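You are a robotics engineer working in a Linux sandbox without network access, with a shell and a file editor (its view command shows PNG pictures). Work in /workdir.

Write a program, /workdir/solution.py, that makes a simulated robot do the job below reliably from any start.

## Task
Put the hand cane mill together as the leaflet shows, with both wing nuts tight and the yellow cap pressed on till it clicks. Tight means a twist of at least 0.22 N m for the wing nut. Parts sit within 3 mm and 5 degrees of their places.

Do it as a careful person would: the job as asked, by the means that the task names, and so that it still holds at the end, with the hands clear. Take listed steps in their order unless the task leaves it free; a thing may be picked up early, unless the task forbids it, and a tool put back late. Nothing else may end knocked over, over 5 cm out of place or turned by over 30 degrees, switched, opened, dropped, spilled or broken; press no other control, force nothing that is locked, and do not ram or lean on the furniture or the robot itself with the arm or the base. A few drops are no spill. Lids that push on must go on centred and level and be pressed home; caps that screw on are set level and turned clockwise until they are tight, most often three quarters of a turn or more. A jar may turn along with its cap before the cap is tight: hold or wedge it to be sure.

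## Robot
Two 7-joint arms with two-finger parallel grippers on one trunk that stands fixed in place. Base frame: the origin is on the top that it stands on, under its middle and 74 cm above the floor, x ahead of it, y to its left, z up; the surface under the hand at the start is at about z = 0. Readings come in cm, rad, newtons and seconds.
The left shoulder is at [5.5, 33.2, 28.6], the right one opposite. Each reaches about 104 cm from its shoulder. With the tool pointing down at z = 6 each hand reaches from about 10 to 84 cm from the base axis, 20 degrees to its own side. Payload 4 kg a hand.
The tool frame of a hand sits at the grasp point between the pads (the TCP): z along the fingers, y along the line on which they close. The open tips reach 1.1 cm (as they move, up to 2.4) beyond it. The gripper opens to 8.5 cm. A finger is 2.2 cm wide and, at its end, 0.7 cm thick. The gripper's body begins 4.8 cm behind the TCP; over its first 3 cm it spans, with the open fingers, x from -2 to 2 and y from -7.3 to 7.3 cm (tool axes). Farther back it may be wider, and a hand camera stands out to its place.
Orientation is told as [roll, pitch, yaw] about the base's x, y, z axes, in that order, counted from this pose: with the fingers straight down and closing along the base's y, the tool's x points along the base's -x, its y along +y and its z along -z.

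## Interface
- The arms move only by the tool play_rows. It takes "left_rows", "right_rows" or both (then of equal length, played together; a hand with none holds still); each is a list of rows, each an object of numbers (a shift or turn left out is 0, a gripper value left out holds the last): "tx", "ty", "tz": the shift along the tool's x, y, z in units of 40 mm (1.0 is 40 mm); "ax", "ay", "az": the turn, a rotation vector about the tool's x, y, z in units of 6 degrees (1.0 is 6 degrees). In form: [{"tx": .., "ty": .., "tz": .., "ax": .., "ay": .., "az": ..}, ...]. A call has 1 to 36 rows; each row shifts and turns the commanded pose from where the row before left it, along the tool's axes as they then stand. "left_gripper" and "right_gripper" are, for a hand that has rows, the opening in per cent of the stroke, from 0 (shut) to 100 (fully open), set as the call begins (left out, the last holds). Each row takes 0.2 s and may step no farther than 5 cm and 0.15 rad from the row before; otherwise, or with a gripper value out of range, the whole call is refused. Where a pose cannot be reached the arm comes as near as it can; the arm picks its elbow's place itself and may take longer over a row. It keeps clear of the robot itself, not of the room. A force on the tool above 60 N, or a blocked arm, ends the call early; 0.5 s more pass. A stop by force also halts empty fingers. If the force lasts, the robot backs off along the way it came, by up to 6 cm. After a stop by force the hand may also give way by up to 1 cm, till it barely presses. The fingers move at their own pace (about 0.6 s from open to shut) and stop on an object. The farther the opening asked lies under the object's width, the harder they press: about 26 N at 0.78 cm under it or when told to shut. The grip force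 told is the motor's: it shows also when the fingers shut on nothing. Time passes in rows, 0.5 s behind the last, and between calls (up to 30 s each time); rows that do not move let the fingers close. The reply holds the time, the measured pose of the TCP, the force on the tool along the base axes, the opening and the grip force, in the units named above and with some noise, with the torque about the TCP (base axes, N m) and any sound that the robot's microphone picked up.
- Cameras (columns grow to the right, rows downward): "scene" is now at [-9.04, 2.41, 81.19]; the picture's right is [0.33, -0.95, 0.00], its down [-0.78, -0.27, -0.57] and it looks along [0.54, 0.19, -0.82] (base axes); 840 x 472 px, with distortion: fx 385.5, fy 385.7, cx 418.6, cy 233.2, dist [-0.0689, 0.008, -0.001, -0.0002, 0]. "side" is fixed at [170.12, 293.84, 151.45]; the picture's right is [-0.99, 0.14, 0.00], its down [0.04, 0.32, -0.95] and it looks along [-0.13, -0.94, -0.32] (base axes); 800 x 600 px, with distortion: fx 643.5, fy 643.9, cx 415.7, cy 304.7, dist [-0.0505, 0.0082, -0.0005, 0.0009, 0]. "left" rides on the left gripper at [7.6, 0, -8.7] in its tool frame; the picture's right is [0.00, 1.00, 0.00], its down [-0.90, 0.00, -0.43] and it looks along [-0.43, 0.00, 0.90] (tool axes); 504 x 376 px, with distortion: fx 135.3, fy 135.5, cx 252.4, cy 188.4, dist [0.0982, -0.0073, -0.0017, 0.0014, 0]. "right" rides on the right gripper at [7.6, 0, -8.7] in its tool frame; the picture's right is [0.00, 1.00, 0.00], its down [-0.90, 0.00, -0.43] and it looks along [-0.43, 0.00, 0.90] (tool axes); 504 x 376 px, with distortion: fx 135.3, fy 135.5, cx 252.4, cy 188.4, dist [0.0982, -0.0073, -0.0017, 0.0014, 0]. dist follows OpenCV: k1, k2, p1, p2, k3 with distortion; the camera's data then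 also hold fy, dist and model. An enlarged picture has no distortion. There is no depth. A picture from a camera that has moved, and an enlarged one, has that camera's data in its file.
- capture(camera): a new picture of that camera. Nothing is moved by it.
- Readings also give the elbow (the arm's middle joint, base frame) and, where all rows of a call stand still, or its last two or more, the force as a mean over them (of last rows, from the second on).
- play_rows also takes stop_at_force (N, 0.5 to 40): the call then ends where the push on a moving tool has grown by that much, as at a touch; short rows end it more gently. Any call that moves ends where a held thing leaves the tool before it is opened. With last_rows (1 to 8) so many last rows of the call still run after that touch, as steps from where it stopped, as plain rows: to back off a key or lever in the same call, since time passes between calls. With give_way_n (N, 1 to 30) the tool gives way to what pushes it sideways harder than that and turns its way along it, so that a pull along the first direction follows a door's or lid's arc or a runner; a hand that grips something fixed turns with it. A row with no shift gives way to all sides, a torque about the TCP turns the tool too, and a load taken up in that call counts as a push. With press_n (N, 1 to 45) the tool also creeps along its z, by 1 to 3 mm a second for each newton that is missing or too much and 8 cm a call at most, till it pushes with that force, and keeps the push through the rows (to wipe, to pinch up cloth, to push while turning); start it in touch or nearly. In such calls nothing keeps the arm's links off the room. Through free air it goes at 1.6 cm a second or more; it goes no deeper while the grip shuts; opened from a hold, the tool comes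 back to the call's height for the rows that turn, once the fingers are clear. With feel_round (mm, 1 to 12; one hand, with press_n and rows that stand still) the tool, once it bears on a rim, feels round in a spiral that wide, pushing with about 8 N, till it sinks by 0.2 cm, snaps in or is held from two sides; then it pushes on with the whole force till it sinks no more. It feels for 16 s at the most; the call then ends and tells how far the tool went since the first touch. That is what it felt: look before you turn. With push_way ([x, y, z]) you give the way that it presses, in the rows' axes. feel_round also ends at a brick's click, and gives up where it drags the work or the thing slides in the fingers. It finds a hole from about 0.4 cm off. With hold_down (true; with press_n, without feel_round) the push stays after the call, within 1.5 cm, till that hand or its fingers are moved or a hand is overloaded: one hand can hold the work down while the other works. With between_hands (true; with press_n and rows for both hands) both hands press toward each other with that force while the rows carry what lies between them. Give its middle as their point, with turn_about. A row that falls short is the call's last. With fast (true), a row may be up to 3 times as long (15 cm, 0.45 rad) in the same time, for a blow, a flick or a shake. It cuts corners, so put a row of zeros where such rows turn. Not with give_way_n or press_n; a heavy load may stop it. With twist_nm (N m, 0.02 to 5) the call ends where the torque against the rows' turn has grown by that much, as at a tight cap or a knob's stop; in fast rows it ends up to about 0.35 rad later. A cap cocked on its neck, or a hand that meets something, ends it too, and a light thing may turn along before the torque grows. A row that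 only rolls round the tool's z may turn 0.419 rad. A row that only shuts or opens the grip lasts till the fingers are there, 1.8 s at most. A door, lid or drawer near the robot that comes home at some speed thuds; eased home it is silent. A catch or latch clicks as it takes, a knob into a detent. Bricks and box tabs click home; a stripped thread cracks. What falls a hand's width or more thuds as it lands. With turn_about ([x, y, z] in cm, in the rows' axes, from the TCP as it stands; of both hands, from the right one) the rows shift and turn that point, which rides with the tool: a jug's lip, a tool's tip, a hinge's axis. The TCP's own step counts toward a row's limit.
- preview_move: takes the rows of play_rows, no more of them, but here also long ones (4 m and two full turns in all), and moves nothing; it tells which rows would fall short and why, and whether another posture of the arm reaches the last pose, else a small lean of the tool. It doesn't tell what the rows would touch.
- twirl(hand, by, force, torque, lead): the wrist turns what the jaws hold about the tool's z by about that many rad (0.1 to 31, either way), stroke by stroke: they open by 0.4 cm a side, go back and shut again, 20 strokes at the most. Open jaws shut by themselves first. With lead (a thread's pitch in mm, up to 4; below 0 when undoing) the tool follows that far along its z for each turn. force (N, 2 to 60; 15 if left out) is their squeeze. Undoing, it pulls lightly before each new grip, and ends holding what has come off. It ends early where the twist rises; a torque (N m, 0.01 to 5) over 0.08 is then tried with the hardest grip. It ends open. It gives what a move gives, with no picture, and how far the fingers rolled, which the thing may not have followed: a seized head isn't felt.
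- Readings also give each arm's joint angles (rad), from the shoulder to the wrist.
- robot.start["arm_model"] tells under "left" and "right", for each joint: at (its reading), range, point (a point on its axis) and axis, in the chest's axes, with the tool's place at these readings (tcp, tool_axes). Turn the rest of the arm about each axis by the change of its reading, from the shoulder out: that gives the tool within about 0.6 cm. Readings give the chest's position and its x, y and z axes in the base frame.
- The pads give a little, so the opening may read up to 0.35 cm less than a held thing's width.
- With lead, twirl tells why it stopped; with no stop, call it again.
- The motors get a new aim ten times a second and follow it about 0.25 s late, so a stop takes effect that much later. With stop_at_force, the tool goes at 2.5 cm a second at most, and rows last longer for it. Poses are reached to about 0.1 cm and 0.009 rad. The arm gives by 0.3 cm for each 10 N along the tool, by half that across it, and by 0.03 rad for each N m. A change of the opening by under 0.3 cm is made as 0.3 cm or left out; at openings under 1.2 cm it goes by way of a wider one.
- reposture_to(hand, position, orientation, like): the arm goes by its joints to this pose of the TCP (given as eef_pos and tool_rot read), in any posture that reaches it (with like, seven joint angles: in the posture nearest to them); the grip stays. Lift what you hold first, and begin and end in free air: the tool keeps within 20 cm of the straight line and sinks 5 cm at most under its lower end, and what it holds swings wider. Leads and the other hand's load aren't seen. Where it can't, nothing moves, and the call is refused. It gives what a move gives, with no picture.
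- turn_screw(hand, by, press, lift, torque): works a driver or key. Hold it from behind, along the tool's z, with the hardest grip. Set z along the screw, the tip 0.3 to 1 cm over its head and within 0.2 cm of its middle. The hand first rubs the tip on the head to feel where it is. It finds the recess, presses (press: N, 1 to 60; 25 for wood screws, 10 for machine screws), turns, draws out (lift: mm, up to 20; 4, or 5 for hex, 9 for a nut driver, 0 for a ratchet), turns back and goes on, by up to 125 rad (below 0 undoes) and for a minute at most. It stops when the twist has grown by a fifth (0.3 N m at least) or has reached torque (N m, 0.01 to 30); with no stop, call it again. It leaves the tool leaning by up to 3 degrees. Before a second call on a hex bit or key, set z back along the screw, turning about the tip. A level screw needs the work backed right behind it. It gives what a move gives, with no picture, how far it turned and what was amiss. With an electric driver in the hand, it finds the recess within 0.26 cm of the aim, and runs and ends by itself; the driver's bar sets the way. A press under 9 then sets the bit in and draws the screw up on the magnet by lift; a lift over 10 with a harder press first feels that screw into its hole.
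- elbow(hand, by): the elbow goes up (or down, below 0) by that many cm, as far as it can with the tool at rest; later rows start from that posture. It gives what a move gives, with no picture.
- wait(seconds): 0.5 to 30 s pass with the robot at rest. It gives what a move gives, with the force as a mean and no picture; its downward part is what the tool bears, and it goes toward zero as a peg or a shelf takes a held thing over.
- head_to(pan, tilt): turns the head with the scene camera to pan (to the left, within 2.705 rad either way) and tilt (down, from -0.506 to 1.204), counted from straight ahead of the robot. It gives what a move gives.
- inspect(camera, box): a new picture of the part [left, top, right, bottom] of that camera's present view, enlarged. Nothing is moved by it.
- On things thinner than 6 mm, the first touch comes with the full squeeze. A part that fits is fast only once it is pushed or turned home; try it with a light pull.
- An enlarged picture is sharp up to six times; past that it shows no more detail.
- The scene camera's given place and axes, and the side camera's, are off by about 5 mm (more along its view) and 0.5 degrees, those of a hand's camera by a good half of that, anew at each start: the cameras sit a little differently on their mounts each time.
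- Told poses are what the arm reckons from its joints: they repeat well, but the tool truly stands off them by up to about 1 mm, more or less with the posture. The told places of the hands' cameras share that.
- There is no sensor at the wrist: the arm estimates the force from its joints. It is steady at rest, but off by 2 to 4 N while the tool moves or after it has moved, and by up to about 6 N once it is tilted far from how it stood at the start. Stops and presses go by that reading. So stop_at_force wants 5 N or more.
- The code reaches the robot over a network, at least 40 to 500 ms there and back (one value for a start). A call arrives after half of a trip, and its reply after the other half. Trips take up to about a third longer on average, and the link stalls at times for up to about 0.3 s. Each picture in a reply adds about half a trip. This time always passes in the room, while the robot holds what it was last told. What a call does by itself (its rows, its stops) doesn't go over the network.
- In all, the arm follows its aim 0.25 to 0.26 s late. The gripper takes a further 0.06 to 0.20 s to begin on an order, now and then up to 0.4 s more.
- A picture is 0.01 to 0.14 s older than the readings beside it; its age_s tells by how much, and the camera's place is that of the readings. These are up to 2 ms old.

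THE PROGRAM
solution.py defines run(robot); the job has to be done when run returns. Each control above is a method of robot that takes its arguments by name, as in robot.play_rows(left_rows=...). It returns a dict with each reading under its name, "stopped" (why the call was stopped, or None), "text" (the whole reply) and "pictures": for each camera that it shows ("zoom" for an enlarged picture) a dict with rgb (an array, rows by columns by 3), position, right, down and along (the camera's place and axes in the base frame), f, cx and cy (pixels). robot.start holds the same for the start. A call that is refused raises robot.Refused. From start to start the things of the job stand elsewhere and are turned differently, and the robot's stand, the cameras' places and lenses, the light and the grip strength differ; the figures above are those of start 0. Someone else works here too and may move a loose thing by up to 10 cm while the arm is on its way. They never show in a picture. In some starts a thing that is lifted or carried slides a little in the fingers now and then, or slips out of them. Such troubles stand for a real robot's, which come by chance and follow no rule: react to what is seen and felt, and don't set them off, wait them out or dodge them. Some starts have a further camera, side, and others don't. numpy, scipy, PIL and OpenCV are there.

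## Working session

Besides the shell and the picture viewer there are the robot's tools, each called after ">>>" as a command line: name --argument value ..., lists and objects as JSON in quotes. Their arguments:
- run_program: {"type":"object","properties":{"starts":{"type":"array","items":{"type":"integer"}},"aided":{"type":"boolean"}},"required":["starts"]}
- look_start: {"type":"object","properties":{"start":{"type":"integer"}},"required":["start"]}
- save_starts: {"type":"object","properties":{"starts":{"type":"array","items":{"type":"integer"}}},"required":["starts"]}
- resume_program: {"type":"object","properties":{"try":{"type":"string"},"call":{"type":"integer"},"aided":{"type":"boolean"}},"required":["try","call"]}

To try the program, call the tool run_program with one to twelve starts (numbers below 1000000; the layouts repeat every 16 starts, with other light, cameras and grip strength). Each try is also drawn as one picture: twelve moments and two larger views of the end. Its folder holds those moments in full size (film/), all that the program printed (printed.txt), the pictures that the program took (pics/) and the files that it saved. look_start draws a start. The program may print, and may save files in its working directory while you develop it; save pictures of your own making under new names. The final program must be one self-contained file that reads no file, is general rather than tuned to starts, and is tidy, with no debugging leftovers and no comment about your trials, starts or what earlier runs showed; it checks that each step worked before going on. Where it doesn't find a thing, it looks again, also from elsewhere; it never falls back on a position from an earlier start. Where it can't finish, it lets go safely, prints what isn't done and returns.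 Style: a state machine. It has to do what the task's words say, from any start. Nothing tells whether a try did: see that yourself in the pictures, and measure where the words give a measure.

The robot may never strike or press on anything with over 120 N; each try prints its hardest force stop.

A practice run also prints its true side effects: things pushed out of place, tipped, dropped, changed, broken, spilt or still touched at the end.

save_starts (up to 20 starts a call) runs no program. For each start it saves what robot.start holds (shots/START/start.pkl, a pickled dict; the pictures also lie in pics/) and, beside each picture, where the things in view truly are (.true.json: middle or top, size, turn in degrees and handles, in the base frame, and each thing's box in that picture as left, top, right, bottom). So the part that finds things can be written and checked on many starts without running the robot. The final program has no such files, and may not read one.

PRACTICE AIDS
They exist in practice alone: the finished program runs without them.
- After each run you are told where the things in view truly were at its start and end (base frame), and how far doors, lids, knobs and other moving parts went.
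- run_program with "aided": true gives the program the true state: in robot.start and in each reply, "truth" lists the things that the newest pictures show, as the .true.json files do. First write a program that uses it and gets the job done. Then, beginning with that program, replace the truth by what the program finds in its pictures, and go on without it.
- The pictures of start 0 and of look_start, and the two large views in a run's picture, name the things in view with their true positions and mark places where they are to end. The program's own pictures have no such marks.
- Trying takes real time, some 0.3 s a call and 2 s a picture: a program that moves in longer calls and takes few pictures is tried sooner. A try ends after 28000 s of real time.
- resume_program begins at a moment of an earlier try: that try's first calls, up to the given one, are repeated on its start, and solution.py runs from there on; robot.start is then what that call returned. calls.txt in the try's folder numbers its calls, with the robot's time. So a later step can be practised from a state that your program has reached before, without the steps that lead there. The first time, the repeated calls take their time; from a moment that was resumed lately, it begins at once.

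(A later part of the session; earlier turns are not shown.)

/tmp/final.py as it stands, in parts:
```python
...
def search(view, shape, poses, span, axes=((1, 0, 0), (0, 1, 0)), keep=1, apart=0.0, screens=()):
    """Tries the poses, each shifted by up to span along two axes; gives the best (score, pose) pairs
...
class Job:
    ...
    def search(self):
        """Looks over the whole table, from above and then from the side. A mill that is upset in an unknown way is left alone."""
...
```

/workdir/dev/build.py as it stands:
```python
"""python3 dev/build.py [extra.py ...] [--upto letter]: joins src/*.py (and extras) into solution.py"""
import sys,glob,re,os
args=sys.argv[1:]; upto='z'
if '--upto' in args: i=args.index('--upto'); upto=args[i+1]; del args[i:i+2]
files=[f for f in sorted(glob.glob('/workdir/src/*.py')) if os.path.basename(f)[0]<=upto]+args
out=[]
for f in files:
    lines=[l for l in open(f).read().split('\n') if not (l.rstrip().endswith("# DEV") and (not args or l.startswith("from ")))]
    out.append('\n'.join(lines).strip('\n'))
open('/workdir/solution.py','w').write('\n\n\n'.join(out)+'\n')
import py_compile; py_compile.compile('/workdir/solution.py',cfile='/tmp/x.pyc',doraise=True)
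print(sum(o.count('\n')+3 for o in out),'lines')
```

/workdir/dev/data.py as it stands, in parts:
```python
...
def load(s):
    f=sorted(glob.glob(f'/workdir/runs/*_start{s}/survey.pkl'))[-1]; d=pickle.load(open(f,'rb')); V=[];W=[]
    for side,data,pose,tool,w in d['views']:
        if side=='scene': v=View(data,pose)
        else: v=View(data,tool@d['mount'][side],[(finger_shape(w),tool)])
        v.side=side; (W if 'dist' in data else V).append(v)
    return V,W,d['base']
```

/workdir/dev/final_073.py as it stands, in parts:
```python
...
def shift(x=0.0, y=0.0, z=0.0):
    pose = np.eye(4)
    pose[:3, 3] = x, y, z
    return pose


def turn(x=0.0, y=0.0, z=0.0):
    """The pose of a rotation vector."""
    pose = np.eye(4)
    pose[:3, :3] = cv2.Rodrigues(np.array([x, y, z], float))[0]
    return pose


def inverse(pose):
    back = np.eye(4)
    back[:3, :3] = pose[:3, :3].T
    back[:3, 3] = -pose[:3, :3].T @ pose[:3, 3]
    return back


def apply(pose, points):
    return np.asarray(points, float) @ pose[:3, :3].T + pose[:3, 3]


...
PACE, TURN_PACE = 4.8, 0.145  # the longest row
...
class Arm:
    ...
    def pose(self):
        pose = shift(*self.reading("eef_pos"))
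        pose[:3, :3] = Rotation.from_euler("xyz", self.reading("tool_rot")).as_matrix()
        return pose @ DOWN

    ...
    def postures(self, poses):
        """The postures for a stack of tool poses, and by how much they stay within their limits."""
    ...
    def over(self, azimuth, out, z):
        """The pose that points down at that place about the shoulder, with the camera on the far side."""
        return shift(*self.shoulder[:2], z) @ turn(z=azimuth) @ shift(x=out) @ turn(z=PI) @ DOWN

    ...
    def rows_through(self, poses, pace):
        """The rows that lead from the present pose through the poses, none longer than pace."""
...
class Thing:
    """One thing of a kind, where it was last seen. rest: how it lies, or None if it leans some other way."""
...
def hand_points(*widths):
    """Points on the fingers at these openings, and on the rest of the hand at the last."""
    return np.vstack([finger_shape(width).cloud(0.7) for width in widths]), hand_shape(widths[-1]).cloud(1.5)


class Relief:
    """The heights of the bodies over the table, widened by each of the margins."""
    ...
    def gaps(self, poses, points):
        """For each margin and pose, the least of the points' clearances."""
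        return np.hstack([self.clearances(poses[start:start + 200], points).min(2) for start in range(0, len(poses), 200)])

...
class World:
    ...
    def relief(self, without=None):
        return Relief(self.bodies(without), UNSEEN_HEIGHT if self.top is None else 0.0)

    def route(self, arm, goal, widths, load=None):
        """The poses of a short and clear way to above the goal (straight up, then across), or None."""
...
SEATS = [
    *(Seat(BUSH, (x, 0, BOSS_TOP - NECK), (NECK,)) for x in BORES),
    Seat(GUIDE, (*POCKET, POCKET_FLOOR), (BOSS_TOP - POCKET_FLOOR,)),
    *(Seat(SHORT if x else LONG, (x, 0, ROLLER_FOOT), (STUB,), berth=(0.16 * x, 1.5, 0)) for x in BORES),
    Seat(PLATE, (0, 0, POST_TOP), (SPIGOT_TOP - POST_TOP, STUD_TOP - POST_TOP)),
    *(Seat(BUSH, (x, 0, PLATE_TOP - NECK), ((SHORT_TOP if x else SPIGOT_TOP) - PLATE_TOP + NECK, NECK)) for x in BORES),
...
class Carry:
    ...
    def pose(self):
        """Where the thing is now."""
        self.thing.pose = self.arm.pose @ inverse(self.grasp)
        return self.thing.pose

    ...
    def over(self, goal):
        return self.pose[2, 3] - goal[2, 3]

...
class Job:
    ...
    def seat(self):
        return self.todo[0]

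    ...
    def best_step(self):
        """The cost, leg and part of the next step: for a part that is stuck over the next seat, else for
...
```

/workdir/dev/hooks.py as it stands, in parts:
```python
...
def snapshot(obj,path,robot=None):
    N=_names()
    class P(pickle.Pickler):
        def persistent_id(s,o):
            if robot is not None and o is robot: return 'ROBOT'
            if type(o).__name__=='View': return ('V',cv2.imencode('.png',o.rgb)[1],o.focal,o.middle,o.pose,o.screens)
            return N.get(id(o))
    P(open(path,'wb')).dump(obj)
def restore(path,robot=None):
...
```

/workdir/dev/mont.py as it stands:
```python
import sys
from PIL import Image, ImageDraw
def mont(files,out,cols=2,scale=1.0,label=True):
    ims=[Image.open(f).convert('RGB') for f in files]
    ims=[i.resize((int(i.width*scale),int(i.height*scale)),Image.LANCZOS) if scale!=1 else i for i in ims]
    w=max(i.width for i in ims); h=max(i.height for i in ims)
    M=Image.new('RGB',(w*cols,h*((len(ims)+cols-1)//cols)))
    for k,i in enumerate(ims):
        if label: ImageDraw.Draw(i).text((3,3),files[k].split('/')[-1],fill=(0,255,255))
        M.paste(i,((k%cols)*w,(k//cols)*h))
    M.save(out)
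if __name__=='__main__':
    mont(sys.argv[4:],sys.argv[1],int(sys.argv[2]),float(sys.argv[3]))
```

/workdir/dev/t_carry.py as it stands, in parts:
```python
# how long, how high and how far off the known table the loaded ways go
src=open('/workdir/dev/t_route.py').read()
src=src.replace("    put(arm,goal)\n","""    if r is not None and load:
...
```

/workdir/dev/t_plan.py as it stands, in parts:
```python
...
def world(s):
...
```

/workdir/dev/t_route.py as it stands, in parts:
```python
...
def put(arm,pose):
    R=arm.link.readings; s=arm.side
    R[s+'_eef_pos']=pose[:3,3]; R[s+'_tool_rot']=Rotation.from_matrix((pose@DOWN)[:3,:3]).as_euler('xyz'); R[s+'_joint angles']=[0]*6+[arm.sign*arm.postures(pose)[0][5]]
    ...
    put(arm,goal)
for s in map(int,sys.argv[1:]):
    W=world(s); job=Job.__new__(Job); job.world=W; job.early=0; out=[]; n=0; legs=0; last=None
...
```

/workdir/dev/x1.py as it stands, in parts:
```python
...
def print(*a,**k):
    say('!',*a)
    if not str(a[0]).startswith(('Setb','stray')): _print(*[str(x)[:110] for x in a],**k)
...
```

>>> run_program --starts '[122,123,124,125,126,127,128,130]'

```text
start 122: the program ran to its end; ended at 1634 s after 606 calls; force stops 0; side effects: none; picture: runs/073_start122/film.png
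truly, at the start (base frame, cm): flanged bush middle [53.6, -13.0, 1.3], turned 103.0 degrees; flanged bush middle [54.2, 23.8, 1.3], turned 172.0 degrees; flanged bush middle [47.5, -23.7, 1.3], turned 90.0 degrees; flanged bush middle [33.9, -26.7, 1.3], turned 131.0 degrees; flanged bush middle [58.5, -3.9, 1.3], turned -67.0 degrees; flanged bush middle [60.9, -16.2, 1.3], turned 54.0 degrees; short-shaft roller middle [46.1, -8.9, 7.7], turned -5.0 degrees; gear middle [48.3, 62.6, 1.2], turned -24.0 degrees; long-shaft roller middle [51.0, 1.8, 9.4], turned -8.0 degrees; gear middle [47.8, 44.2, 1.2], turned 76.0 degrees; short-shaft roller middle [50.7, 11.5, 7.7], turned 47.0 degrees; gear middle [57.9, 40.8, 1.2], turned 49.0 degrees; bearing plate middle [22.1, 23.7, 0.7], turned -119.0 degrees; crank middle [31.6, 47.2, 3.9], turned -177.0 degrees; cane guide middle [61.1, 66.7, 4.5], turned -104.0 degrees; wing nut middle [43.3, 51.3, 0.7], turned 9.0 degrees
truly, at the end (base frame, cm): flanged bush middle [40.0, 30.6, 4.6], turned 98.0 degrees; flanged bush middle [40.1, 19.5, 15.6], turned 113.0 degrees; flanged bush middle [40.1, 19.6, 4.6], turned 74.0 degrees; flanged bush middle [40.0, 30.6, 15.6], turned -139.0 degrees; flanged bush middle [40.0, 25.0, 15.6], turned 115.0 degrees; flanged bush middle [40.0, 24.9, 4.6], turned 114.0 degrees; short-shaft roller middle [40.0, 30.6, 11.5], turned 122.0 degrees; gear middle [40.1, 19.6, 18.0], turned 126.0 degrees; long-shaft roller middle [39.9, 24.9, 13.2], turned 91.0 degrees; gear middle [40.0, 30.6, 18.0], turned 113.0 degrees; short-shaft roller middle [40.1, 19.6, 11.5], turned 121.0 degrees; gear middle [39.9, 24.9, 18.0], turned -81.0 degrees; bearing plate middle [40.1, 25.0, 14.9], turned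 90.0 degrees; crank middle [39.9, 30.6, 22.9], turned 91.0 degrees; cane guide middle [44.6, 22.3, 7.7], turned 90.0 degrees; wing nut middle [40.0, 12.5, 16.9], turned -112.0 degrees
Setback: the bush is not where it was
The mill is put together.

start 123: the program ran to its end; ended at 1529 s after 655 calls; force stops 0; side effects: none; picture: runs/073_start123/film.png
truly, at the start (base frame, cm): flanged bush middle [40.8, -15.5, 1.3], turned -111.0 degrees; flanged bush middle [30.8, 32.7, 1.3], turned -104.0 degrees; flanged bush middle [36.4, -7.6, 1.3], turned 23.0 degrees; flanged bush middle [37.3, -21.1, 1.3], turned 5.0 degrees; flanged bush middle [40.1, 7.6, 1.3], turned -146.0 degrees; flanged bush middle [26.7, 7.7, 1.3], turned -75.0 degrees; short-shaft roller middle [25.2, -18.5, 2.6], turned 75.0 degrees; gear middle [37.0, 49.1, 1.2], turned 165.0 degrees; long-shaft roller middle [31.7, -7.9, 2.6], turned -126.0 degrees; gear middle [20.0, 63.7, 1.2], turned 154.0 degrees; short-shaft roller middle [6.7, 18.5, 7.7], turned -147.0 degrees; gear middle [24.5, 79.5, 1.2], turned 175.0 degrees; bearing plate middle [36.5, 25.0, 0.7], turned 90.0 degrees; crank middle [20.6, 46.6, 3.9], turned -68.0 degrees; cane guide middle [9.8, 65.7, 4.5], turned 159.0 degrees; wing nut middle [28.4, 45.9, 0.7], turned -78.0 degrees
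truly, at the end (base frame, cm): flanged bush middle [20.0, 19.5, 4.6], turned -20.0 degrees; flanged bush middle [20.0, 30.5, 4.6], turned -104.0 degrees; flanged bush middle [20.1, 24.9, 15.6], turned -111.0 degrees; flanged bush middle [20.0, 24.9, 4.6], turned -66.0 degrees; flanged bush middle [20.0, 30.5, 15.6], turned 127.0 degrees; flanged bush middle [20.0, 19.5, 15.6], turned -43.0 degrees; short-shaft roller middle [19.9, 30.5, 11.5], turned -85.0 degrees; gear middle [19.9, 30.5, 18.0], turned 102.0 degrees; long-shaft roller middle [20.1, 24.9, 13.2], turned 156.0 degrees; gear middle [20.0, 19.5, 18.0], turned 6.0 degrees; short-shaft roller middle [20.0, 19.5, 11.5], turned -105.0 degrees; gear middle [20.1, 24.9, 18.0], turned -19.0 degrees; bearing plate middle [20.1, 25.0, 14.9], turned 90.0 degrees; crank middle [19.5, 30.5, 22.9], turned 96.0 degrees; cane guide middle [24.5, 22.3, 7.7], turned 90.0 degrees; wing nut middle [20.0, 37.5, 16.8], turned 93.0 degrees
The mill is put together.

start 124: the program ran to its end; ended at 1441 s after 732 calls; force stops 0; side effects: trapiche bush4 on the floor; picture: runs/073_start124/film.png
truly, at the start (base frame, cm): flanged bush middle [29.4, 20.6, 1.3], turned -41.0 degrees; flanged bush middle [20.0, 11.6, 1.3], turned -86.0 degrees; flanged bush middle [54.7, -13.3, 1.3], turned -122.0 degrees; flanged bush middle [59.0, 7.0, 1.3], turned -105.0 degrees; flanged bush middle [49.2, -4.0, 1.3], turned 31.0 degrees; flanged bush middle [33.4, -27.9, 1.3], turned 58.0 degrees; short-shaft roller middle [26.7, 12.9, 2.6], turned 176.0 degrees; gear middle [29.8, 31.2, 1.2], turned -32.0 degrees; long-shaft roller middle [47.5, 4.2, 9.4], turned 77.0 degrees; gear middle [33.3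, 47.8, 1.2], turned 96.0 degrees; short-shaft roller middle [41.5, -9.2, 7.7], turned 120.0 degrees; gear middle [26.7, 67.0, 1.2], turned -91.0 degrees; bearing plate middle [57.2, 27.5, 0.7], turned 85.0 degrees; crank middle [55.5, 68.4, 3.9], turned -68.0 degrees; cane guide middle [41.5, 47.8, 4.5], turned -69.0 degrees; wing nut middle [41.9, 79.2, 0.7], turned 179.0 degrees
truly, at the end (base frame, cm): flanged bush middle [40.0, 19.5, 15.6], turned -98.0 degrees; flanged bush middle [40.0, 25.0, 15.6], turned -179.0 degrees; flanged bush middle [39.9, 25.0, 4.6], turned -84.0 degrees; flanged bush middle [45.2, -199.9, -72.7], turned 41.0 degrees; flanged bush middle [40.0, 30.5, 4.6], turned 8.0 degrees; flanged bush middle [40.0, 19.5, 4.6], turned 98.0 degrees; short-shaft roller middle [40.0, 30.5, 11.5], turned -144.0 degrees; gear middle [29.8, 31.2, 1.2], turned -32.0 degrees; long-shaft roller middle [40.0, 25.0, 13.2], turned 152.0 degrees; gear middle [33.3, 47.8, 1.2], turned 96.0 degrees; short-shaft roller middle [40.0, 19.5, 11.5], turned -150.0 degrees; gear middle [26.7, 67.0, 1.2], turned -91.0 degrees; bearing plate middle [39.9, 25.0, 14.9], turned 90.0 degrees; crank middle [55.5, 68.4, 3.9], turned -68.0 degrees; cane guide middle [44.5, 22.2, 7.7], turned -90.0 degrees; wing nut middle [41.9, 79.2, 0.7], turned 179.0 degrees
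Setback: the bush is not where it was
Setback: the left arm was stopped in row 11 (left hand): the held thing left the tool; the commanded pose is now the measured one
Setback: no bush is to be seen
Setback: no bush is to be seen
Setback: no bush is to be seen
Setback: no bush is to be seen
Not fitted: bush, wing nut, wing nut, gear, gear, gear, crank, cap

start 125: the program ran to its end; ended at 1531 s after 633 calls; force stops 0; side effects: none; picture: runs/073_start125/film.png
truly, at the start (base frame, cm): flanged bush middle [54.8, 11.6, 1.3], turned 86.0 degrees; flanged bush middle [16.4, 5.5, 1.3], turned -89.0 degrees; flanged bush middle [27.1, 13.8, 1.3], turned 49.0 degrees; flanged bush middle [46.3, -13.3, 1.3], turned -74.0 degrees; flanged bush middle [54.6, -1.9, 1.3], turned -173.0 degrees; flanged bush middle [55.2, -16.4, 1.3], turned 154.0 degrees; short-shaft roller middle [23.5, -33.1, 7.7], turned -30.0 degrees; gear middle [46.8, 66.5, 1.2], turned -164.0 degrees; long-shaft roller middle [51.3, -30.3, 9.4], turned 179.0 degrees; gear middle [18.6, 16.6, 1.2], turned -31.0 degrees; short-shaft roller middle [38.9, -5.4, 2.6], turned -86.0 degrees; gear middle [54.3, 53.7, 1.2], turned 139.0 degrees; bearing plate middle [46.9, 15.0, 0.7], turned 89.0 degrees; crank middle [34.4, 46.4, 3.9], turned -174.0 degrees; cane guide middle [34.8, 61.2, 4.5], turned -53.0 degrees; wing nut middle [34.6, 54.1, 0.7], turned -132.0 degrees
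truly, at the end (base frame, cm): flanged bush middle [35.0, 14.6, 4.6], turned -173.0 degrees; flanged bush middle [35.1, 25.5, 15.6], turned -23.0 degrees; flanged bush middle [35.0, 20.0, 4.6], turned 175.0 degrees; flanged bush middle [35.1, 25.5, 4.6], turned 5.0 degrees; flanged bush middle [35.0, 14.6, 15.6], turned -97.0 degrees; flanged bush middle [35.1, 20.0, 15.5], turned -145.0 degrees; short-shaft roller middle [35.0, 14.6, 11.5], turned -106.0 degrees; gear middle [35.0, 14.6, 18.0], turned 126.0 degrees; long-shaft roller middle [35.0, 20.0, 13.2], turned -88.0 degrees; gear middle [35.1, 25.5, 18.0], turned 90.0 degrees; short-shaft roller middle [35.1, 25.5, 11.5], turned 39.0 degrees; gear middle [35.1, 20.0, 18.0], turned 40.0 degrees; bearing plate middle [35.0, 20.1, 14.9], turned 90.0 degrees; crank middle [34.9, 25.6, 22.9], turned 92.0 degrees; cane guide middle [39.5, 17.3, 7.7], turned 90.0 degrees; wing nut middle [35.0, 7.5, 16.8], turned -117.0 degrees
The mill is put together.

start 126: the program ran to its end; ended at 1620 s after 730 calls; force stops 0; side effects: none; picture: runs/073_start126/film.png
truly, at the start (base frame, cm): flanged bush middle [44.1, -10.8, 1.3], turned -37.0 degrees; flanged bush middle [20.7, -23.4, 1.3], turned 9.0 degrees; flanged bush middle [8.4, 17.5, 1.3], turned 164.0 degrees; flanged bush middle [41.4, 31.6, 1.3], turned -88.0 degrees; flanged bush middle [34.5, -2.7, 1.3], turned 61.0 degrees; flanged bush middle [18.8, 16.3, 1.3], turned -159.0 degrees; short-shaft roller middle [48.1, -2.7, 7.7], turned 19.0 degrees; gear middle [18.9, 26.9, 1.2], turned -131.0 degrees; long-shaft roller middle [36.4, -11.2, 9.4], turned 49.0 degrees; gear middle [39.3, 53.0, 1.2], turned 178.0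 degrees; short-shaft roller middle [36.3, -25.3, 7.7], turned -43.0 degrees; gear middle [25.7, 58.9, 1.2], turned 77.0 degrees; bearing plate middle [50.3, 21.2, 0.7], turned 87.0 degrees; crank middle [42.6, 72.0, 3.9], turned -165.0 degrees; cane guide middle [41.5, 40.2, 4.5], turned -7.0 degrees; wing nut middle [44.9, 53.9, 0.7], turned -79.0 degrees
truly, at the end (base frame, cm): flanged bush middle [30.0, 19.5, 4.6], turned -98.0 degrees; flanged bush middle [30.0, 25.0, 4.6], turned -40.0 degrees; flanged bush middle [30.0, 25.0, 15.6], turned 113.0 degrees; flanged bush middle [30.0, 30.5, 4.6], turned -85.0 degrees; flanged bush middle [30.0, 30.5, 15.6], turned -7.0 degrees; flanged bush middle [30.0, 19.5, 15.6], turned -142.0 degrees; short-shaft roller middle [30.0, 19.5, 11.5], turned 15.0 degrees; gear middle [29.9, 30.5, 18.0], turned -150.0 degrees; long-shaft roller middle [30.0, 25.0, 13.2], turned 96.0 degrees; gear middle [30.0, 25.0, 18.0], turned 161.0 degrees; short-shaft roller middle [29.9, 30.5, 11.5], turned -29.0 degrees; gear middle [30.0, 19.5, 18.0], turned -114.0 degrees; bearing plate middle [30.0, 25.1, 14.9], turned 90.0 degrees; crank middle [29.4, 30.7, 22.9], turned 96.0 degrees; cane guide middle [34.4, 22.3, 7.7], turned -90.0 degrees; wing nut middle [30.0, 37.5, 16.8], turned -117.0 degrees
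Setback: the right arm was stopped in row 15 (right hand): the held thing left the tool; the commanded pose is now the measured one
Setback: the bush is not where it was
Setback: the left arm was stopped in row 22 (left hand): the held thing left the tool; the commanded pose is now the measured one
Setback: the gear is not in the fingers
The mill is put together.

start 127: the program ran to its end; ended at 1387 s after 627 calls; force stops 0; side effects: none; picture: runs/073_start127/film.png
truly, at the start (base frame, cm): flanged bush middle [48.2, -14.5, 1.3], turned 11.0 degrees; flanged bush middle [21.1, 18.5, 1.3], turned -120.0 degrees; flanged bush middle [51.7, -2.4, 1.3], turned -50.0 degrees; flanged bush middle [39.7, -23.3, 1.3], turned 46.0 degrees; flanged bush middle [37.1, 6.6, 1.3], turned -61.0 degrees; flanged bush middle [41.8, 15.0, 1.3], turned -85.0 degrees; short-shaft roller middle [40.3, -10.8, 7.7], turned 62.0 degrees; gear middle [43.5, 55.7, 1.2], turned -152.0 degrees; long-shaft roller middle [12.0, -23.4, 9.4], turned 66.0 degrees; gear middle [18.0, 35.2, 1.2], turned -135.0 degrees; short-shaft roller middle [12.2, 23.8, 7.7], turned -105.0 degrees; gear middle [17.7, 52.6, 1.2], turned 129.0 degrees; bearing plate middle [48.8, 26.7, 0.7], turned 91.0 degrees; crank middle [22.3, 68.1, 3.9], turned 105.0 degrees; cane guide middle [43.1, 72.2, 4.5], turned -156.0 degrees; wing nut middle [33.8, 66.8, 0.7], turned 43.0 degrees
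truly, at the end (base frame, cm): flanged bush middle [30.0, 30.5, 4.6], turned -50.0 degrees; flanged bush middle [30.0, 30.5, 15.6], turned 129.0 degrees; flanged bush middle [30.0, 19.5, 4.6], turned 12.0 degrees; flanged bush middle [30.0, 19.4, 15.6], turned -8.0 degrees; flanged bush middle [29.9, 24.9, 4.6], turned -146.0 degrees; short-shaft roller middle [30.1, 19.4, 11.5], turned 74.0 degrees; gear middle [29.9, 24.9, 18.0], turned -79.0 degrees; long-shaft roller middle [29.9, 24.9, 13.2], turned 92.0 degrees; gear middle [30.1, 30.5, 18.0], turned -150.0 degrees; short-shaft roller middle [30.0, 30.5, 11.5], turned 30.0 degrees; gear middle [30.1, 19.4, 18.0], turned 6.0 degrees; bearing plate middle [30.0, 25.0, 14.9], turned 90.0 degrees; crank middle [29.8, 30.6, 22.9], turned 92.0 degrees; cane guide middle [34.5, 22.2, 7.7], turned 90.0 degrees; wing nut middle [30.0, 12.5, 16.8], turned 65.0 degrees; wing nut middle [30.0, 37.5, 16.8], turned 91.0 degrees
Setback: the gear is not where it was
The mill is put together.

start 128: the program ran to its end; ended at 1035 s after 517 calls; force stops 0; side effects: trapiche guide on the floor; picture: runs/073_start128/film.png
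truly, at the start (base frame, cm): flanged bush middle [50.0, 9.6, 1.3], turned 90.0 degrees; flanged bush middle [52.0, 2.1, 1.3], turned -7.0 degrees; flanged bush middle [61.3, -17.1, 1.3], turned 77.0 degrees; flanged bush middle [59.4, 11.9, 1.3], turned 27.0 degrees; flanged bush middle [56.0, -8.6, 1.3], turned 155.0 degrees; flanged bush middle [54.8, -12.9, 1.3], turned -75.0 degrees; short-shaft roller middle [28.8, 17.4, 7.7], turned -63.0 degrees; gear middle [59.6, 39.8, 1.2], turned 71.0 degrees; long-shaft roller middle [20.5, 19.5, 9.4], turned 99.0 degrees; gear middle [29.5, 37.2, 1.2], turned 6.0 degrees; short-shaft roller middle [43.8, -14.6, 2.6], turned -98.0 degrees; gear middle [35.5, 59.5, 1.2], turned 158.0 degrees; bearing plate middle [51.4, 31.7, 0.7], turned 94.0 degrees; crank middle [53.2, 69.4, 3.9], turned 132.0 degrees; cane guide middle [50.1, 60.0, 4.5], turned 171.0 degrees; wing nut middle [41.2, 44.0, 0.7], turned -136.0 degrees
truly, at the end (base frame, cm): flanged bush middle [50.0, 9.6, 1.3], turned 90.0 degrees; flanged bush middle [40.0, 25.0, 4.6], turned 22.0 degrees; flanged bush middle [40.0, 19.5, 4.6], turned 22.0 degrees; flanged bush middle [40.1, 30.5, 4.6], turned 113.0 degrees; flanged bush middle [56.0, -8.6, 1.3], turned 155.0 degrees; flanged bush middle [54.8, -12.9, 1.3], turned -75.0 degrees; short-shaft roller middle [28.8, 17.4, 7.7], turned -63.0 degrees; gear middle [59.6, 39.8, 1.2], turned 71.0 degrees; long-shaft roller middle [20.5, 19.5, 9.4], turned 99.0 degrees; gear middle [29.5, 37.2, 1.2], turned 6.0 degrees; short-shaft roller middle [43.8, -14.6, 2.6], turned -98.0 degrees; gear middle [35.5, 59.5, 1.2], turned 158.0 degrees; bearing plate middle [53.9, 33.1, 0.7], turned 94.0 degrees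; crank middle [53.2, 69.4, 3.9], turned 132.0 degrees; cane guide middle [122.5, 100.1, -72.9], turned 72.0 degrees; wing nut middle [34.3, 47.6, 1.3], turned -106.0 degrees
Setback: the wing nut lies another way
Setback: the left arm was stopped in row 9 (left hand): the held thing left the tool; the commanded pose is now the measured one
Setback: no cane guide is to be seen
Setback: no cane guide is to be seen
Setback: no cane guide is to be seen
Setback: no cane guide is to be seen
Not fitted: cane guide, long roller, short roller, short roller, plate, bush, bush, bush, wing nut, wing nut, gear, gear, gear, crank, cap

start 130: the program ran to its end; ended at 1859 s after 731 calls; force stops 0; side effects: none; picture: runs/073_start130/film.png
truly, at the start (base frame, cm): flanged bush middle [43.4, 4.9, 1.3], turned -1.0 degrees; flanged bush middle [59.6, -23.6, 1.3], turned 90.0 degrees; flanged bush middle [47.0, -13.2, 1.3], turned -23.0 degrees; flanged bush middle [31.0, 23.9, 1.3], turned 165.0 degrees; flanged bush middle [49.9, 6.8, 1.3], turned -32.0 degrees; flanged bush middle [36.5, -25.5, 1.3], turned 127.0 degrees; short-shaft roller middle [20.2, 5.2, 7.7], turned 170.0 degrees; gear middle [32.9, 46.6, 1.2], turned 70.0 degrees; long-shaft roller middle [51.7, -21.8, 9.4], turned -81.0 degrees; gear middle [42.2, 49.8, 1.2], turned -49.0 degrees; short-shaft roller middle [54.9, -12.8, 7.7], turned 96.0 degrees; gear middle [56.5, 32.4, 1.2], turned -57.0 degrees; bearing plate middle [57.1, 9.1, 0.7], turned -94.0 degrees; crank middle [56.1, 61.8, 3.9], turned 30.0 degrees; cane guide middle [22.1, 25.1, 4.5], turned 47.0 degrees; wing nut middle [50.0, 53.2, 0.7], turned 113.0 degrees
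truly, at the end (base frame, cm): flanged bush middle [40.0, 30.6, 4.6], turned 68.0 degrees; flanged bush middle [40.1, 19.6, 4.6], turned -170.0 degrees; flanged bush middle [39.9, 25.1, 15.6], turned -32.0 degrees; flanged bush middle [40.1, 19.6, 15.6], turned 158.0 degrees; flanged bush middle [39.9, 25.0, 4.6], turned -34.0 degrees; flanged bush middle [40.0, 30.6, 15.6], turned -98.0 degrees; short-shaft roller middle [39.9, 30.6, 11.5], turned -120.0 degrees; gear middle [39.9, 30.6, 18.0], turned 54.0 degrees; long-shaft roller middle [39.9, 25.1, 13.2], turned 32.0 degrees; gear middle [40.1, 19.6, 18.0], turned -174.0 degrees; short-shaft roller middle [40.1, 19.6, 11.5], turned 135.0 degrees; gear middle [39.8, 25.1, 18.0], turned -141.0 degrees; bearing plate middle [39.9, 25.0, 14.9], turned 90.0 degrees; crank middle [39.6, 30.8, 22.9], turned 92.0 degrees; cane guide middle [44.5, 22.3, 7.7], turned -90.0 degrees; wing nut middle [40.0, 37.5, 16.8], turned -88.0 degrees
Setback: the left arm was stopped in row 4 (left hand): the held thing left the tool; the commanded pose is now the measured one
Setback: the short roller is not in the fingers
Setback: the left arm was stopped in row 7 (left hand): the held thing left the tool; the commanded pose is now the measured one
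Setback: the bush is not in the fingers
Setback: the left arm was stopped in row 4 (left hand): the held thing left the tool; the commanded pose is now the measured one
Setback: the wing nut has turned in the fingers
Setback: the wing nut lies another way
Setback: the gear is not in the fingers
The mill is put together.
```

```bash
cd /workdir; python3 - <<'E'
import glob,re,collections,numpy as np
D=collections.defaultdict(list)
for f in sorted(glob.glob('/workdir/runs/0[3-7]*/log.txt')):
    kind=None; pend=None; checked=False
    for l in open(f).read().splitlines():
        if ' CHOOSE ' in l:
            m=re.search(r"\('([a-z ]+)', '\[(.*)\]', '(\w+)', (\w+), (\d+), (\w+), (\w+)\)",l)
            if pend and pend[2] is not None and m and m.group(1)==pend[0]:
                p=np.array([float(x) for x in m.group(2).split()])[:2]; D[pend[0]].append(f'{np.linalg.norm(p-pend[2]):.0f}(r{pend[1]})')
            elif pend: D[pend[0]].append('?')
            pend=None; kind=m and m.group(1); checked=False
        elif ' check ' in l: checked=True
        elif l.startswith('! Setback') and 'left the tool' in l and checked and kind: pend=[kind,re.search(r'row (\d+)',l).group(1),None]
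        elif pend and pend[2] is None and ' seek ' in l: pend[2]=np.array([float(x) for x in re.search(r'\[(.*?)\]',l).group(1).split()])[:2]
for k,v in D.items(): print(k,*v)
E
for s in 124 128; do python3 - <<E
import json,glob,os
L=[l.split() for l in open('/workdir/runs/073_start$s/calls.txt')]
pics=sorted(glob.glob('/workdir/runs/073_start$s/pics/*_*.json')); pics=[p for p in pics if not os.path.basename(p).startswith('000')]
calls=[l for l in L if l[3] in('inspect','capture')]
out=[]
for c,p in zip(calls,pics):
    d=json.load(open(p)); out.append((c[0],c[1],os.path.basename(p)[:3],[round(x) for x in d['position']]))
last=max(i for i,o in enumerate(out) if o[3][2]<40)
print($s,len(calls),len(pics),out[last-3:last+4])
n=int(out[last][0]); print(' '.join(f'{l[0]}:{l[1]}:{l[3][:4]}' for l in L[n-4:n+8]))
E
done
```

```text
plate ? 1(r5) 0(r3) 0(r5)
wing nut 13(r3) 5(r19) 5(r11) 9(r8) 6(r8) 24(r5) 5(r3) 3(r4) 1(r6) 5(r12) 10(r13) 5(r11) 21(r5) 12(r25) 11(r23) 5(r10) 2(r4) 3(r1) 23(r14) 1(r20) 3(r17) 21(r13) 9(r2) 10(r13) 1(r24) 8(r4) 73(r14) 2(r12)
bush 14(r20) 11(r5) 1(r4) 18(r8) 25(r4) 35(r5) 2(r4) 23(r4) 40(r18)
gear 1(r5) 0(r12) 0(r7) 6(r6) 4(r7) 0(r4) 26(r9) 0(r4) 5(r8)
cane guide 9(r14) 8(r13) 6(r9)
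short roller 4(r8) 5(r11) 0(r6) 13(r3) 9(r5) 0(r4) 32(r10)
cap 6(r16) ? 3(r11)
crank 3(r8) 2(r3) 2(r11) 3(r4) 2(r7) 7(r11)
long roller 0(r6) 7(r8)
124 202 202 [('454', '966.0', '503', [19, 20, 14]), ('458', '975.0', '507', [41, 16, 36]), ('461', '979.6', '510', [41, 16, 31]), ('467', '987.1', '516', [41, 16, 31]), ('470', '994.4', '519', [57, 2, 47]), ('473', '998.1', '522', [44, 15, 47]), ('478', '1008.9', '527', [39, 51, 47])]
464:984.1:play 465:985.5:play 466:987.0:play 467:987.1:insp 468:993.1:play 469:994.3:play 470:994.4:insp 471:996.8:play 472:998.0:play 473:998.1:insp 474:1004.1:play 475:1005.3:play
128 145 145 [('119', '287.3', '144', [48, 23, 16]), ('124', '294.5', '150', [47, 23, 15]), ('127', '309.0', '154', [43, 61, 21]), ('131', '316.5', '158', [43, 61, 18]), ('136', '326.4', '164', [53, 48, 47]), ('139', '330.2', '167', [46, 41, 46]), ('142', '335.6', '170', [23, 6, 47])]
128:313.1:play 129:314.1:play 130:316.3:play 131:316.5:insp 132:319.0:play 133:319.8:play 134:325.1:play 135:326.3:play 136:326.4:insp 137:328.9:play 138:330.1:play 139:330.2:insp
```

```bash
cd /workdir; cat > dev/calls.py <<'E'
# calls.py try: the calls with pictures, and the camera's place
import json,glob,os,sys
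d=f'/workdir/runs/{sys.argv[1]}'; L=[l.split() for l in open(d+'/calls.txt')]
pics=[p for p in sorted(glob.glob(d+'/pics/*_*.json'),key=lambda p:int(os.path.basename(p).split('_')[0])) if not os.path.basename(p).startswith('000')]
a,b=(int(x) for x in sys.argv[2:4]) if len(sys.argv)>2 else (0,9999)
print(' '.join(f"{c[0]}/{os.path.basename(p).split('_')[0]}({','.join(str(round(x)) for x in json.load(open(p))['position'])})" for c,p in zip([l for l in L if l[3] in('inspect','capture')],pics) if a<=int(c[0])<=b))
E
python3 dev/calls.py 073_start124 40 330
```

```text
40/050(28,24,47) 45/056(5,74,47) 48/060(12,70,47) 53/068(65,2,15) 56/072(59,3,47) 60/078(53,-21,15) 64/082(53,-21,16) 67/086(44,18,19) 72/092(44,18,18) 77/099(54,-13,12) 81/103(54,-13,12) 86/109(57,5,47) 89/112(39,0,47) 92/115(19,1,47) 95/119(44,12,47) 98/122(28,-1,47) 101/125(52,2,47) 104/129(52,24,47) 109/134(51,-19,47) 112/138(28,1,47) 115/141(28,24,47) 120/147(27,-22,47) 123/150(51,47,47) 126/153(32,51,47) 129/157(51,71,47) 132/160(26,72,47) 135/163(43,29,47) 138/166(36,50,47) 141/170(52,8,47) 144/173(51,19,47) 149/178(36,-2,47) 152/182(35,-45,47) 157/187(39,74,47) 160/190(5,65,47) 166/197(23,77,47) 169/200(0,79,47) 173/205(43,-23,12) 177/209(42,-23,12) 180/213(43,30,16) 187/220(43,30,15) 192/226(58,-9,12) 196/230(58,-9,12) 199/234(45,21,16) 204/239(45,21,15) 209/245(43,44,24) 213/249(43,44,20) 216/252(45,19,24) 223/260(45,18,21) 227/264(45,18,27) 230/267(40,2,31) 234/271(40,2,27) 237/275(38,18,32) 245/283(40,18,35) 248/286(34,-9,28) 252/290(34,-9,27) 255/294(39,11,32) 260/299(40,12,32) 265/305(26,4,17) 269/309(26,4,15) 273/313(34,6,15) 278/318(34,6,18) 281/322(39,1,20) 285/326(39,1,18) 288/329(36,-10,11) 293/334(36,-9,7) 298/339(36,-10,18) 303/345(33,-6,29) 307/349(33,-6,28) 310/352(39,24,32) 318/361(40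,23,32) 321/364(57,5,47) 324/367(44,7,47) 327/370(57,5,47) 330/373(28,-1,47)
```

```bash
cd /workdir; sed -n 78,86p runs/073_start124/calls.txt; cat > solution.py <<'E'
def run(robot):
    s = robot.start
    print(s["clock"], s["left_eef_pos"], s["left_tool_rot"], s["left_grip_width"], [l for l in s["text"].splitlines() if l.startswith(("heard","stopped"))])
    for k in range(6):
        robot.capture(camera="scene")
        r = robot.wait(seconds=0.5); print(r["clock"], [l for l in r["text"].splitlines() if l.startswith("heard")])
E
```

```text
78 212.2 s play_rows
79 213.2 s play_rows
80 215.4 s play_rows
81 215.5 s inspect
82 218.5 s play_rows
83 219.3 s play_rows
84 222.7 s play_rows
85 223.9 s play_rows
86 224.1 s inspect
```

>>> resume_program --try "073_start124" --call 82

```text
start 124: the program ran to its end; ended at 226 s after 12 calls; force stops 0; side effects: trapiche bush4 on the floor; picture: runs/074_start124/film.png
truly, at the start (base frame, cm): flanged bush middle [29.4, 20.6, 1.3], turned -41.0 degrees; flanged bush middle [20.0, 11.6, 1.3], turned -86.0 degrees; flanged bush middle [54.7, -13.3, 1.3], turned -122.0 degrees; flanged bush middle [59.0, 7.0, 1.3], turned -105.0 degrees; flanged bush middle [49.2, -4.0, 1.3], turned 31.0 degrees; flanged bush middle [33.4, -27.9, 1.3], turned 58.0 degrees; short-shaft roller middle [26.7, 12.9, 2.6], turned 176.0 degrees; gear middle [29.8, 31.2, 1.2], turned -32.0 degrees; long-shaft roller middle [47.5, 4.2, 9.4], turned 77.0 degrees; gear middle [33.3, 47.8, 1.2], turned 96.0 degrees; short-shaft roller middle [41.5, -9.2, 7.7], turned 120.0 degrees; gear middle [26.7, 67.0, 1.2], turned -91.0 degrees; bearing plate middle [57.2, 27.5, 0.7], turned 85.0 degrees; crank middle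 [55.5, 68.4, 3.9], turned -68.0 degrees; cane guide middle [41.5, 47.8, 4.5], turned -69.0 degrees; wing nut middle [41.9, 79.2, 0.7], turned 179.0 degrees
truly, at the end (base frame, cm): flanged bush middle [29.4, 20.6, 1.3], turned -41.0 degrees; flanged bush middle [20.0, 11.6, 1.3], turned -86.0 degrees; flanged bush middle [40.0, 25.0, 4.6], turned -84.0 degrees; flanged bush middle [45.2, -199.9, -72.7], turned 41.0 degrees; flanged bush middle [49.2, -4.0, 1.3], turned 31.0 degrees; flanged bush middle [33.4, -27.9, 1.3], turned 58.0 degrees; short-shaft roller middle [26.7, 12.9, 2.6], turned 176.0 degrees; gear middle [29.8, 31.2, 1.2], turned -32.0 degrees; long-shaft roller middle [47.5, 4.2, 9.4], turned 77.0 degrees; gear middle [33.3, 47.8, 1.2], turned 96.0 degrees; short-shaft roller middle [41.5, -9.2, 7.7], turned 120.0 degrees; gear middle [26.7, 67.0, 1.2], turned -91.0 degrees; bearing plate middle [57.2, 27.5, 0.7], turned 85.0 degrees; crank middle [55.5, 68.4, 3.9], turned -68.0 degrees; cane guide middle [41.5, 47.8, 4.5], turned -69.0 degrees; wing nut middle [41.9, 79.2, 0.7], turned 179.0 degrees
218.5 [56.27, 2.9, 25.13] [-0.032, -0.262, 1.791] 0.0 ['heard: thud', 'stopped in row 11 (left hand): the held thing left the tool; the commanded pose is now the measured one']
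219.8 ['heard: thud, thud, thud, thud']
221.1 ['heard: thud, thud, thud']
222.3 []
223.6 []
224.9 []
226.2 []
```

>>> resume_program --try "073_start128" --call 132

```text
start 128: the program ran to its end; ended at 327 s after 12 calls; force stops 0; side effects: trapiche guide on the floor; picture: runs/075_start128/film.png
truly, at the start (base frame, cm): flanged bush middle [50.0, 9.6, 1.3], turned 90.0 degrees; flanged bush middle [52.0, 2.1, 1.3], turned -7.0 degrees; flanged bush middle [61.3, -17.1, 1.3], turned 77.0 degrees; flanged bush middle [59.4, 11.9, 1.3], turned 27.0 degrees; flanged bush middle [56.0, -8.6, 1.3], turned 155.0 degrees; flanged bush middle [54.8, -12.9, 1.3], turned -75.0 degrees; short-shaft roller middle [28.8, 17.4, 7.7], turned -63.0 degrees; gear middle [59.6, 39.8, 1.2], turned 71.0 degrees; long-shaft roller middle [20.5, 19.5, 9.4], turned 99.0 degrees; gear middle [29.5, 37.2, 1.2], turned 6.0 degrees; short-shaft roller middle [43.8, -14.6, 2.6], turned -98.0 degrees; gear middle [35.5, 59.5, 1.2], turned 158.0 degrees; bearing plate middle [51.4, 31.7, 0.7], turned 94.0 degrees; crank middle [53.2, 69.4, 3.9], turned 132.0 degrees; cane guide middle [50.1, 60.0, 4.5], turned 171.0 degrees; wing nut middle [41.2, 44.0, 0.7], turned -136.0 degrees
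truly, at the end (base frame, cm): flanged bush middle [50.0, 9.6, 1.3], turned 90.0 degrees; flanged bush middle [40.0, 25.0, 4.6], turned 22.0 degrees; flanged bush middle [40.0, 19.5, 4.6], turned 22.0 degrees; flanged bush middle [40.1, 30.5, 4.6], turned 113.0 degrees; flanged bush middle [56.0, -8.6, 1.3], turned 155.0 degrees; flanged bush middle [54.8, -12.9, 1.3], turned -75.0 degrees; short-shaft roller middle [28.8, 17.4, 7.7], turned -63.0 degrees; gear middle [59.6, 39.8, 1.2], turned 71.0 degrees; long-shaft roller middle [20.5, 19.5, 9.4], turned 99.0 degrees; gear middle [29.5, 37.2, 1.2], turned 6.0 degrees; short-shaft roller middle [43.8, -14.6, 2.6], turned -98.0 degrees; gear middle [35.5, 59.5, 1.2], turned 158.0 degrees; bearing plate middle [53.9, 33.1, 0.7], turned 94.0 degrees; crank middle [53.2, 69.4, 3.9], turned 132.0 degrees; cane guide middle [122.5, 100.1, -72.9], turned 72.0 degrees; wing nut middle [34.3, 47.6, 1.3], turned -106.0 degrees
319.0 [52.2, 47.6, 20.22] [0.003, 0.0, -0.578] 0.0 ['heard: thud', 'stopped in row 9 (left hand): the held thing left the tool; the commanded pose is now the measured one']
320.4 ['heard: thud, thud']
321.7 []
323.1 []
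324.4 []
325.8 []
327.1 []
```

```bash
cd /workdir; python3 dev/build.py; ls runs | tail -2; python3 dev/mont.py /tmp/a.png 2 0.75 $(ls runs/074_start124/pics/*.png | head -2) $(ls runs/075_start128/pics/*.png | head -2)
```

```text
2162 lines
074_start124
075_start128
```

View /tmp/a.png

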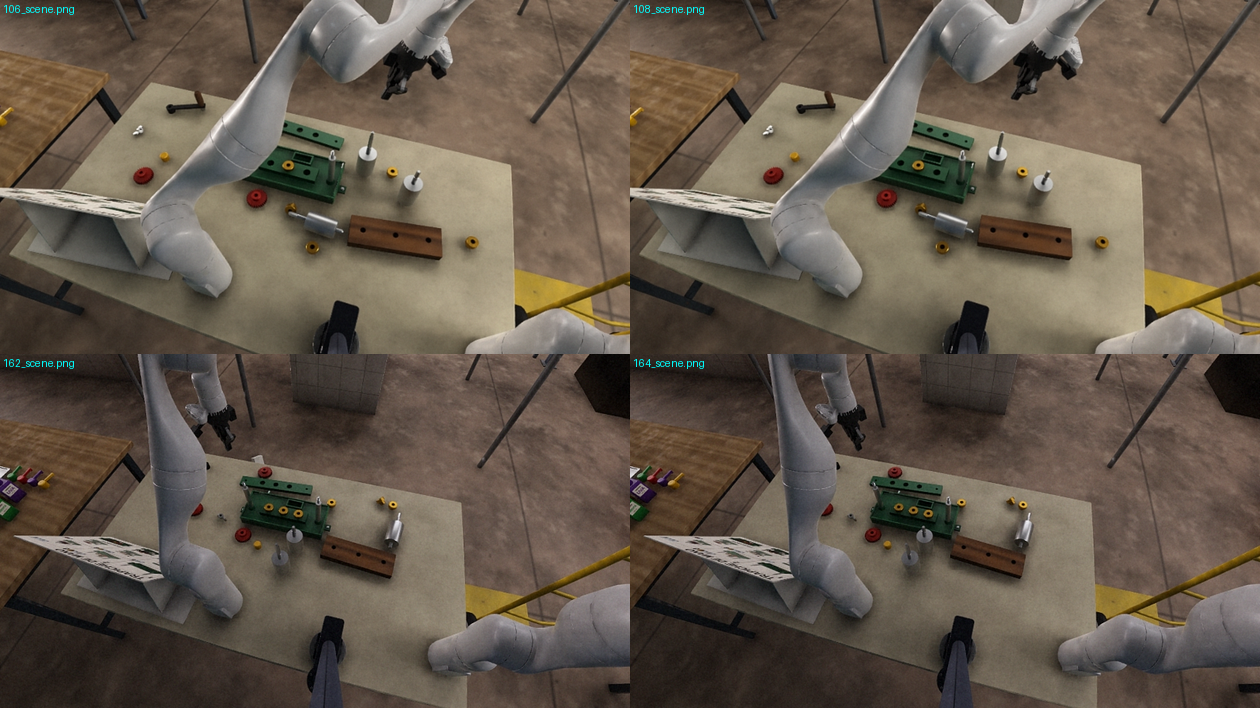

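```bash
cd /workdir; cmp solution.py dev/final_073.py && echo same; cp -r src /tmp/src_073; cat > dev/t_haz.py <<'E'
# caches every loaded way's question once, then scores route() by the drop hazard
exec(open('/workdir/dev/t_route.py').read().split("for s in map")[0])
import copy,os
def cases(s):
    f=f'/tmp/cases{s}.pkl'
    if os.path.exists(f): return restore(f)
    W=world(s); job=Job.__new__(Job); job.world=W; job.early=0; out=[]
    for a in W.arms: put(a,a.over(0,30,46))
    while len(W.seated)<len(SEATS) and len(out)<40:
        cost,leg,th=job.best_step(); seat=job.seat
        if not leg.dragged:
            out.append(([(t.kind,t.pose.copy(),t.rest) for t in W.loose],[(k,t.kind,t.pose.copy()) for k,t in W.seated.items()],W.loose.index(th),W.arms.index(leg.arm),leg.grasp,
                        shift(z=(seat.gates[0]+2 if leg.rest is None else 3))@leg.end@leg.grasp,leg.hold.width,leg.rest))
        th.pose=leg.end
        if leg.rest is not None: th.rest=leg.rest; continue
        W.loose.remove(th); W.seated[seat]=th
    snapshot(out,f); return out
SPREAD={'bush':0.7,'wing nut':0.55,'cane guide':0.55,'cap':0.6,'gear':0.3,'crank':0.2,'plate':0.05,'short roller':0.9,'long roller':0.9}
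def hazard(W,arm,r,load):
    P=[arm.pose]
    for row in arm.rows_through(r,PACE): P.append(P[-1]@shift(*(4*row[k] for k in('tx','ty','tz')))@turn(*(math.radians(6*row[k]) for k in('ax','ay','az'))))
    T=np.array(P)@inverse(load.grasp); c=np.array([apply(t,load.thing.kind.corners) for t in T]); h=c[:,:,2].min(1); x,y=c[:,:,:2].mean(1).T; b=W.base.pose[:2,3]
    d=np.array([b[0]+24.5-x,x+16,y+42,b[1]+62-y]).clip(0)
    return len(P),h.mean(),(0.3*np.exp(-d/(SPREAD[load.thing.kind.name]*h.clip(1)))).sum()
tot=[]; notes=[]
for s in map(int,sys.argv[1:]):
    C=cases(s); W=world(s)
    for loose,seated,i,a,grasp,goal,w,rest in C:
        W.loose=[Thing(*t) for t in loose]; W.seated={k:Thing(kind,p) for k,kind,p in seated}; th=W.loose[i]; arm=W.arms[a]
        th.pose=shift(z=3)@th.pose; put(arm,th.pose@grasp); load=types.SimpleNamespace(thing=th,grasp=grasp)
        t0=time.time(); r=W.route(arm,goal,[w,w],load); t0=time.time()-t0
        if r is None: notes.append(f'{s} NOWAY {th.kind.name}'); continue
        pts=np.vstack([*hand_points(w),apply(inverse(grasp),th.kind.cloud)]); R=np.array(r); mid=np.linspace(R[:-1],R[1:],3,False,axis=1).reshape(-1,4,4)
        g=W.relief(th).gaps(mid,pts).min(1); m=arm.postures(R)[1].min(); mb=(Relief([t.body for t in W.loose if t is not th],margins=(10,)).gaps(R,pts)<0).sum()
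        tot.append((*hazard(W,arm,r,load),g[1]<0.3,g[2]<0.3,g[3]<0.3,m<0,mb,t0,r[-1][2,3]-goal[2,3]))
T=np.array(tot,float); print(len(T),'rows %d height %.1f hazard %.1f | close .6:%d 1.2:%d 2.5:%d strained %d maybe-rows %d time %.1f descent %.1f'%(T[:,0].sum(),T[:,0]@T[:,1]/T[:,0].sum(),*T[:,2:8].sum(0),T[:,8].mean(),T[:,9].mean()),notes)
E
python3 dev/t_haz.py 0 1 2 3 4 5 6 7 > /tmp/c0.txt 2>&1 & python3 dev/t_haz.py 8 9 10 11 12 13 14 15 > /tmp/c1.txt 2>&1; wait; cat /tmp/c0.txt /tmp/c1.txt
```

```text
same
179 rows 4252 height 18.1 hazard 328.8 | close .6:0 1.2:2 2.5:17 strained 0 maybe-rows 9 time 0.1 descent 6.0 []
183 rows 4089 height 17.6 hazard 290.1 | close .6:0 1.2:1 2.5:15 strained 0 maybe-rows 5 time 0.1 descent 5.6 []
```

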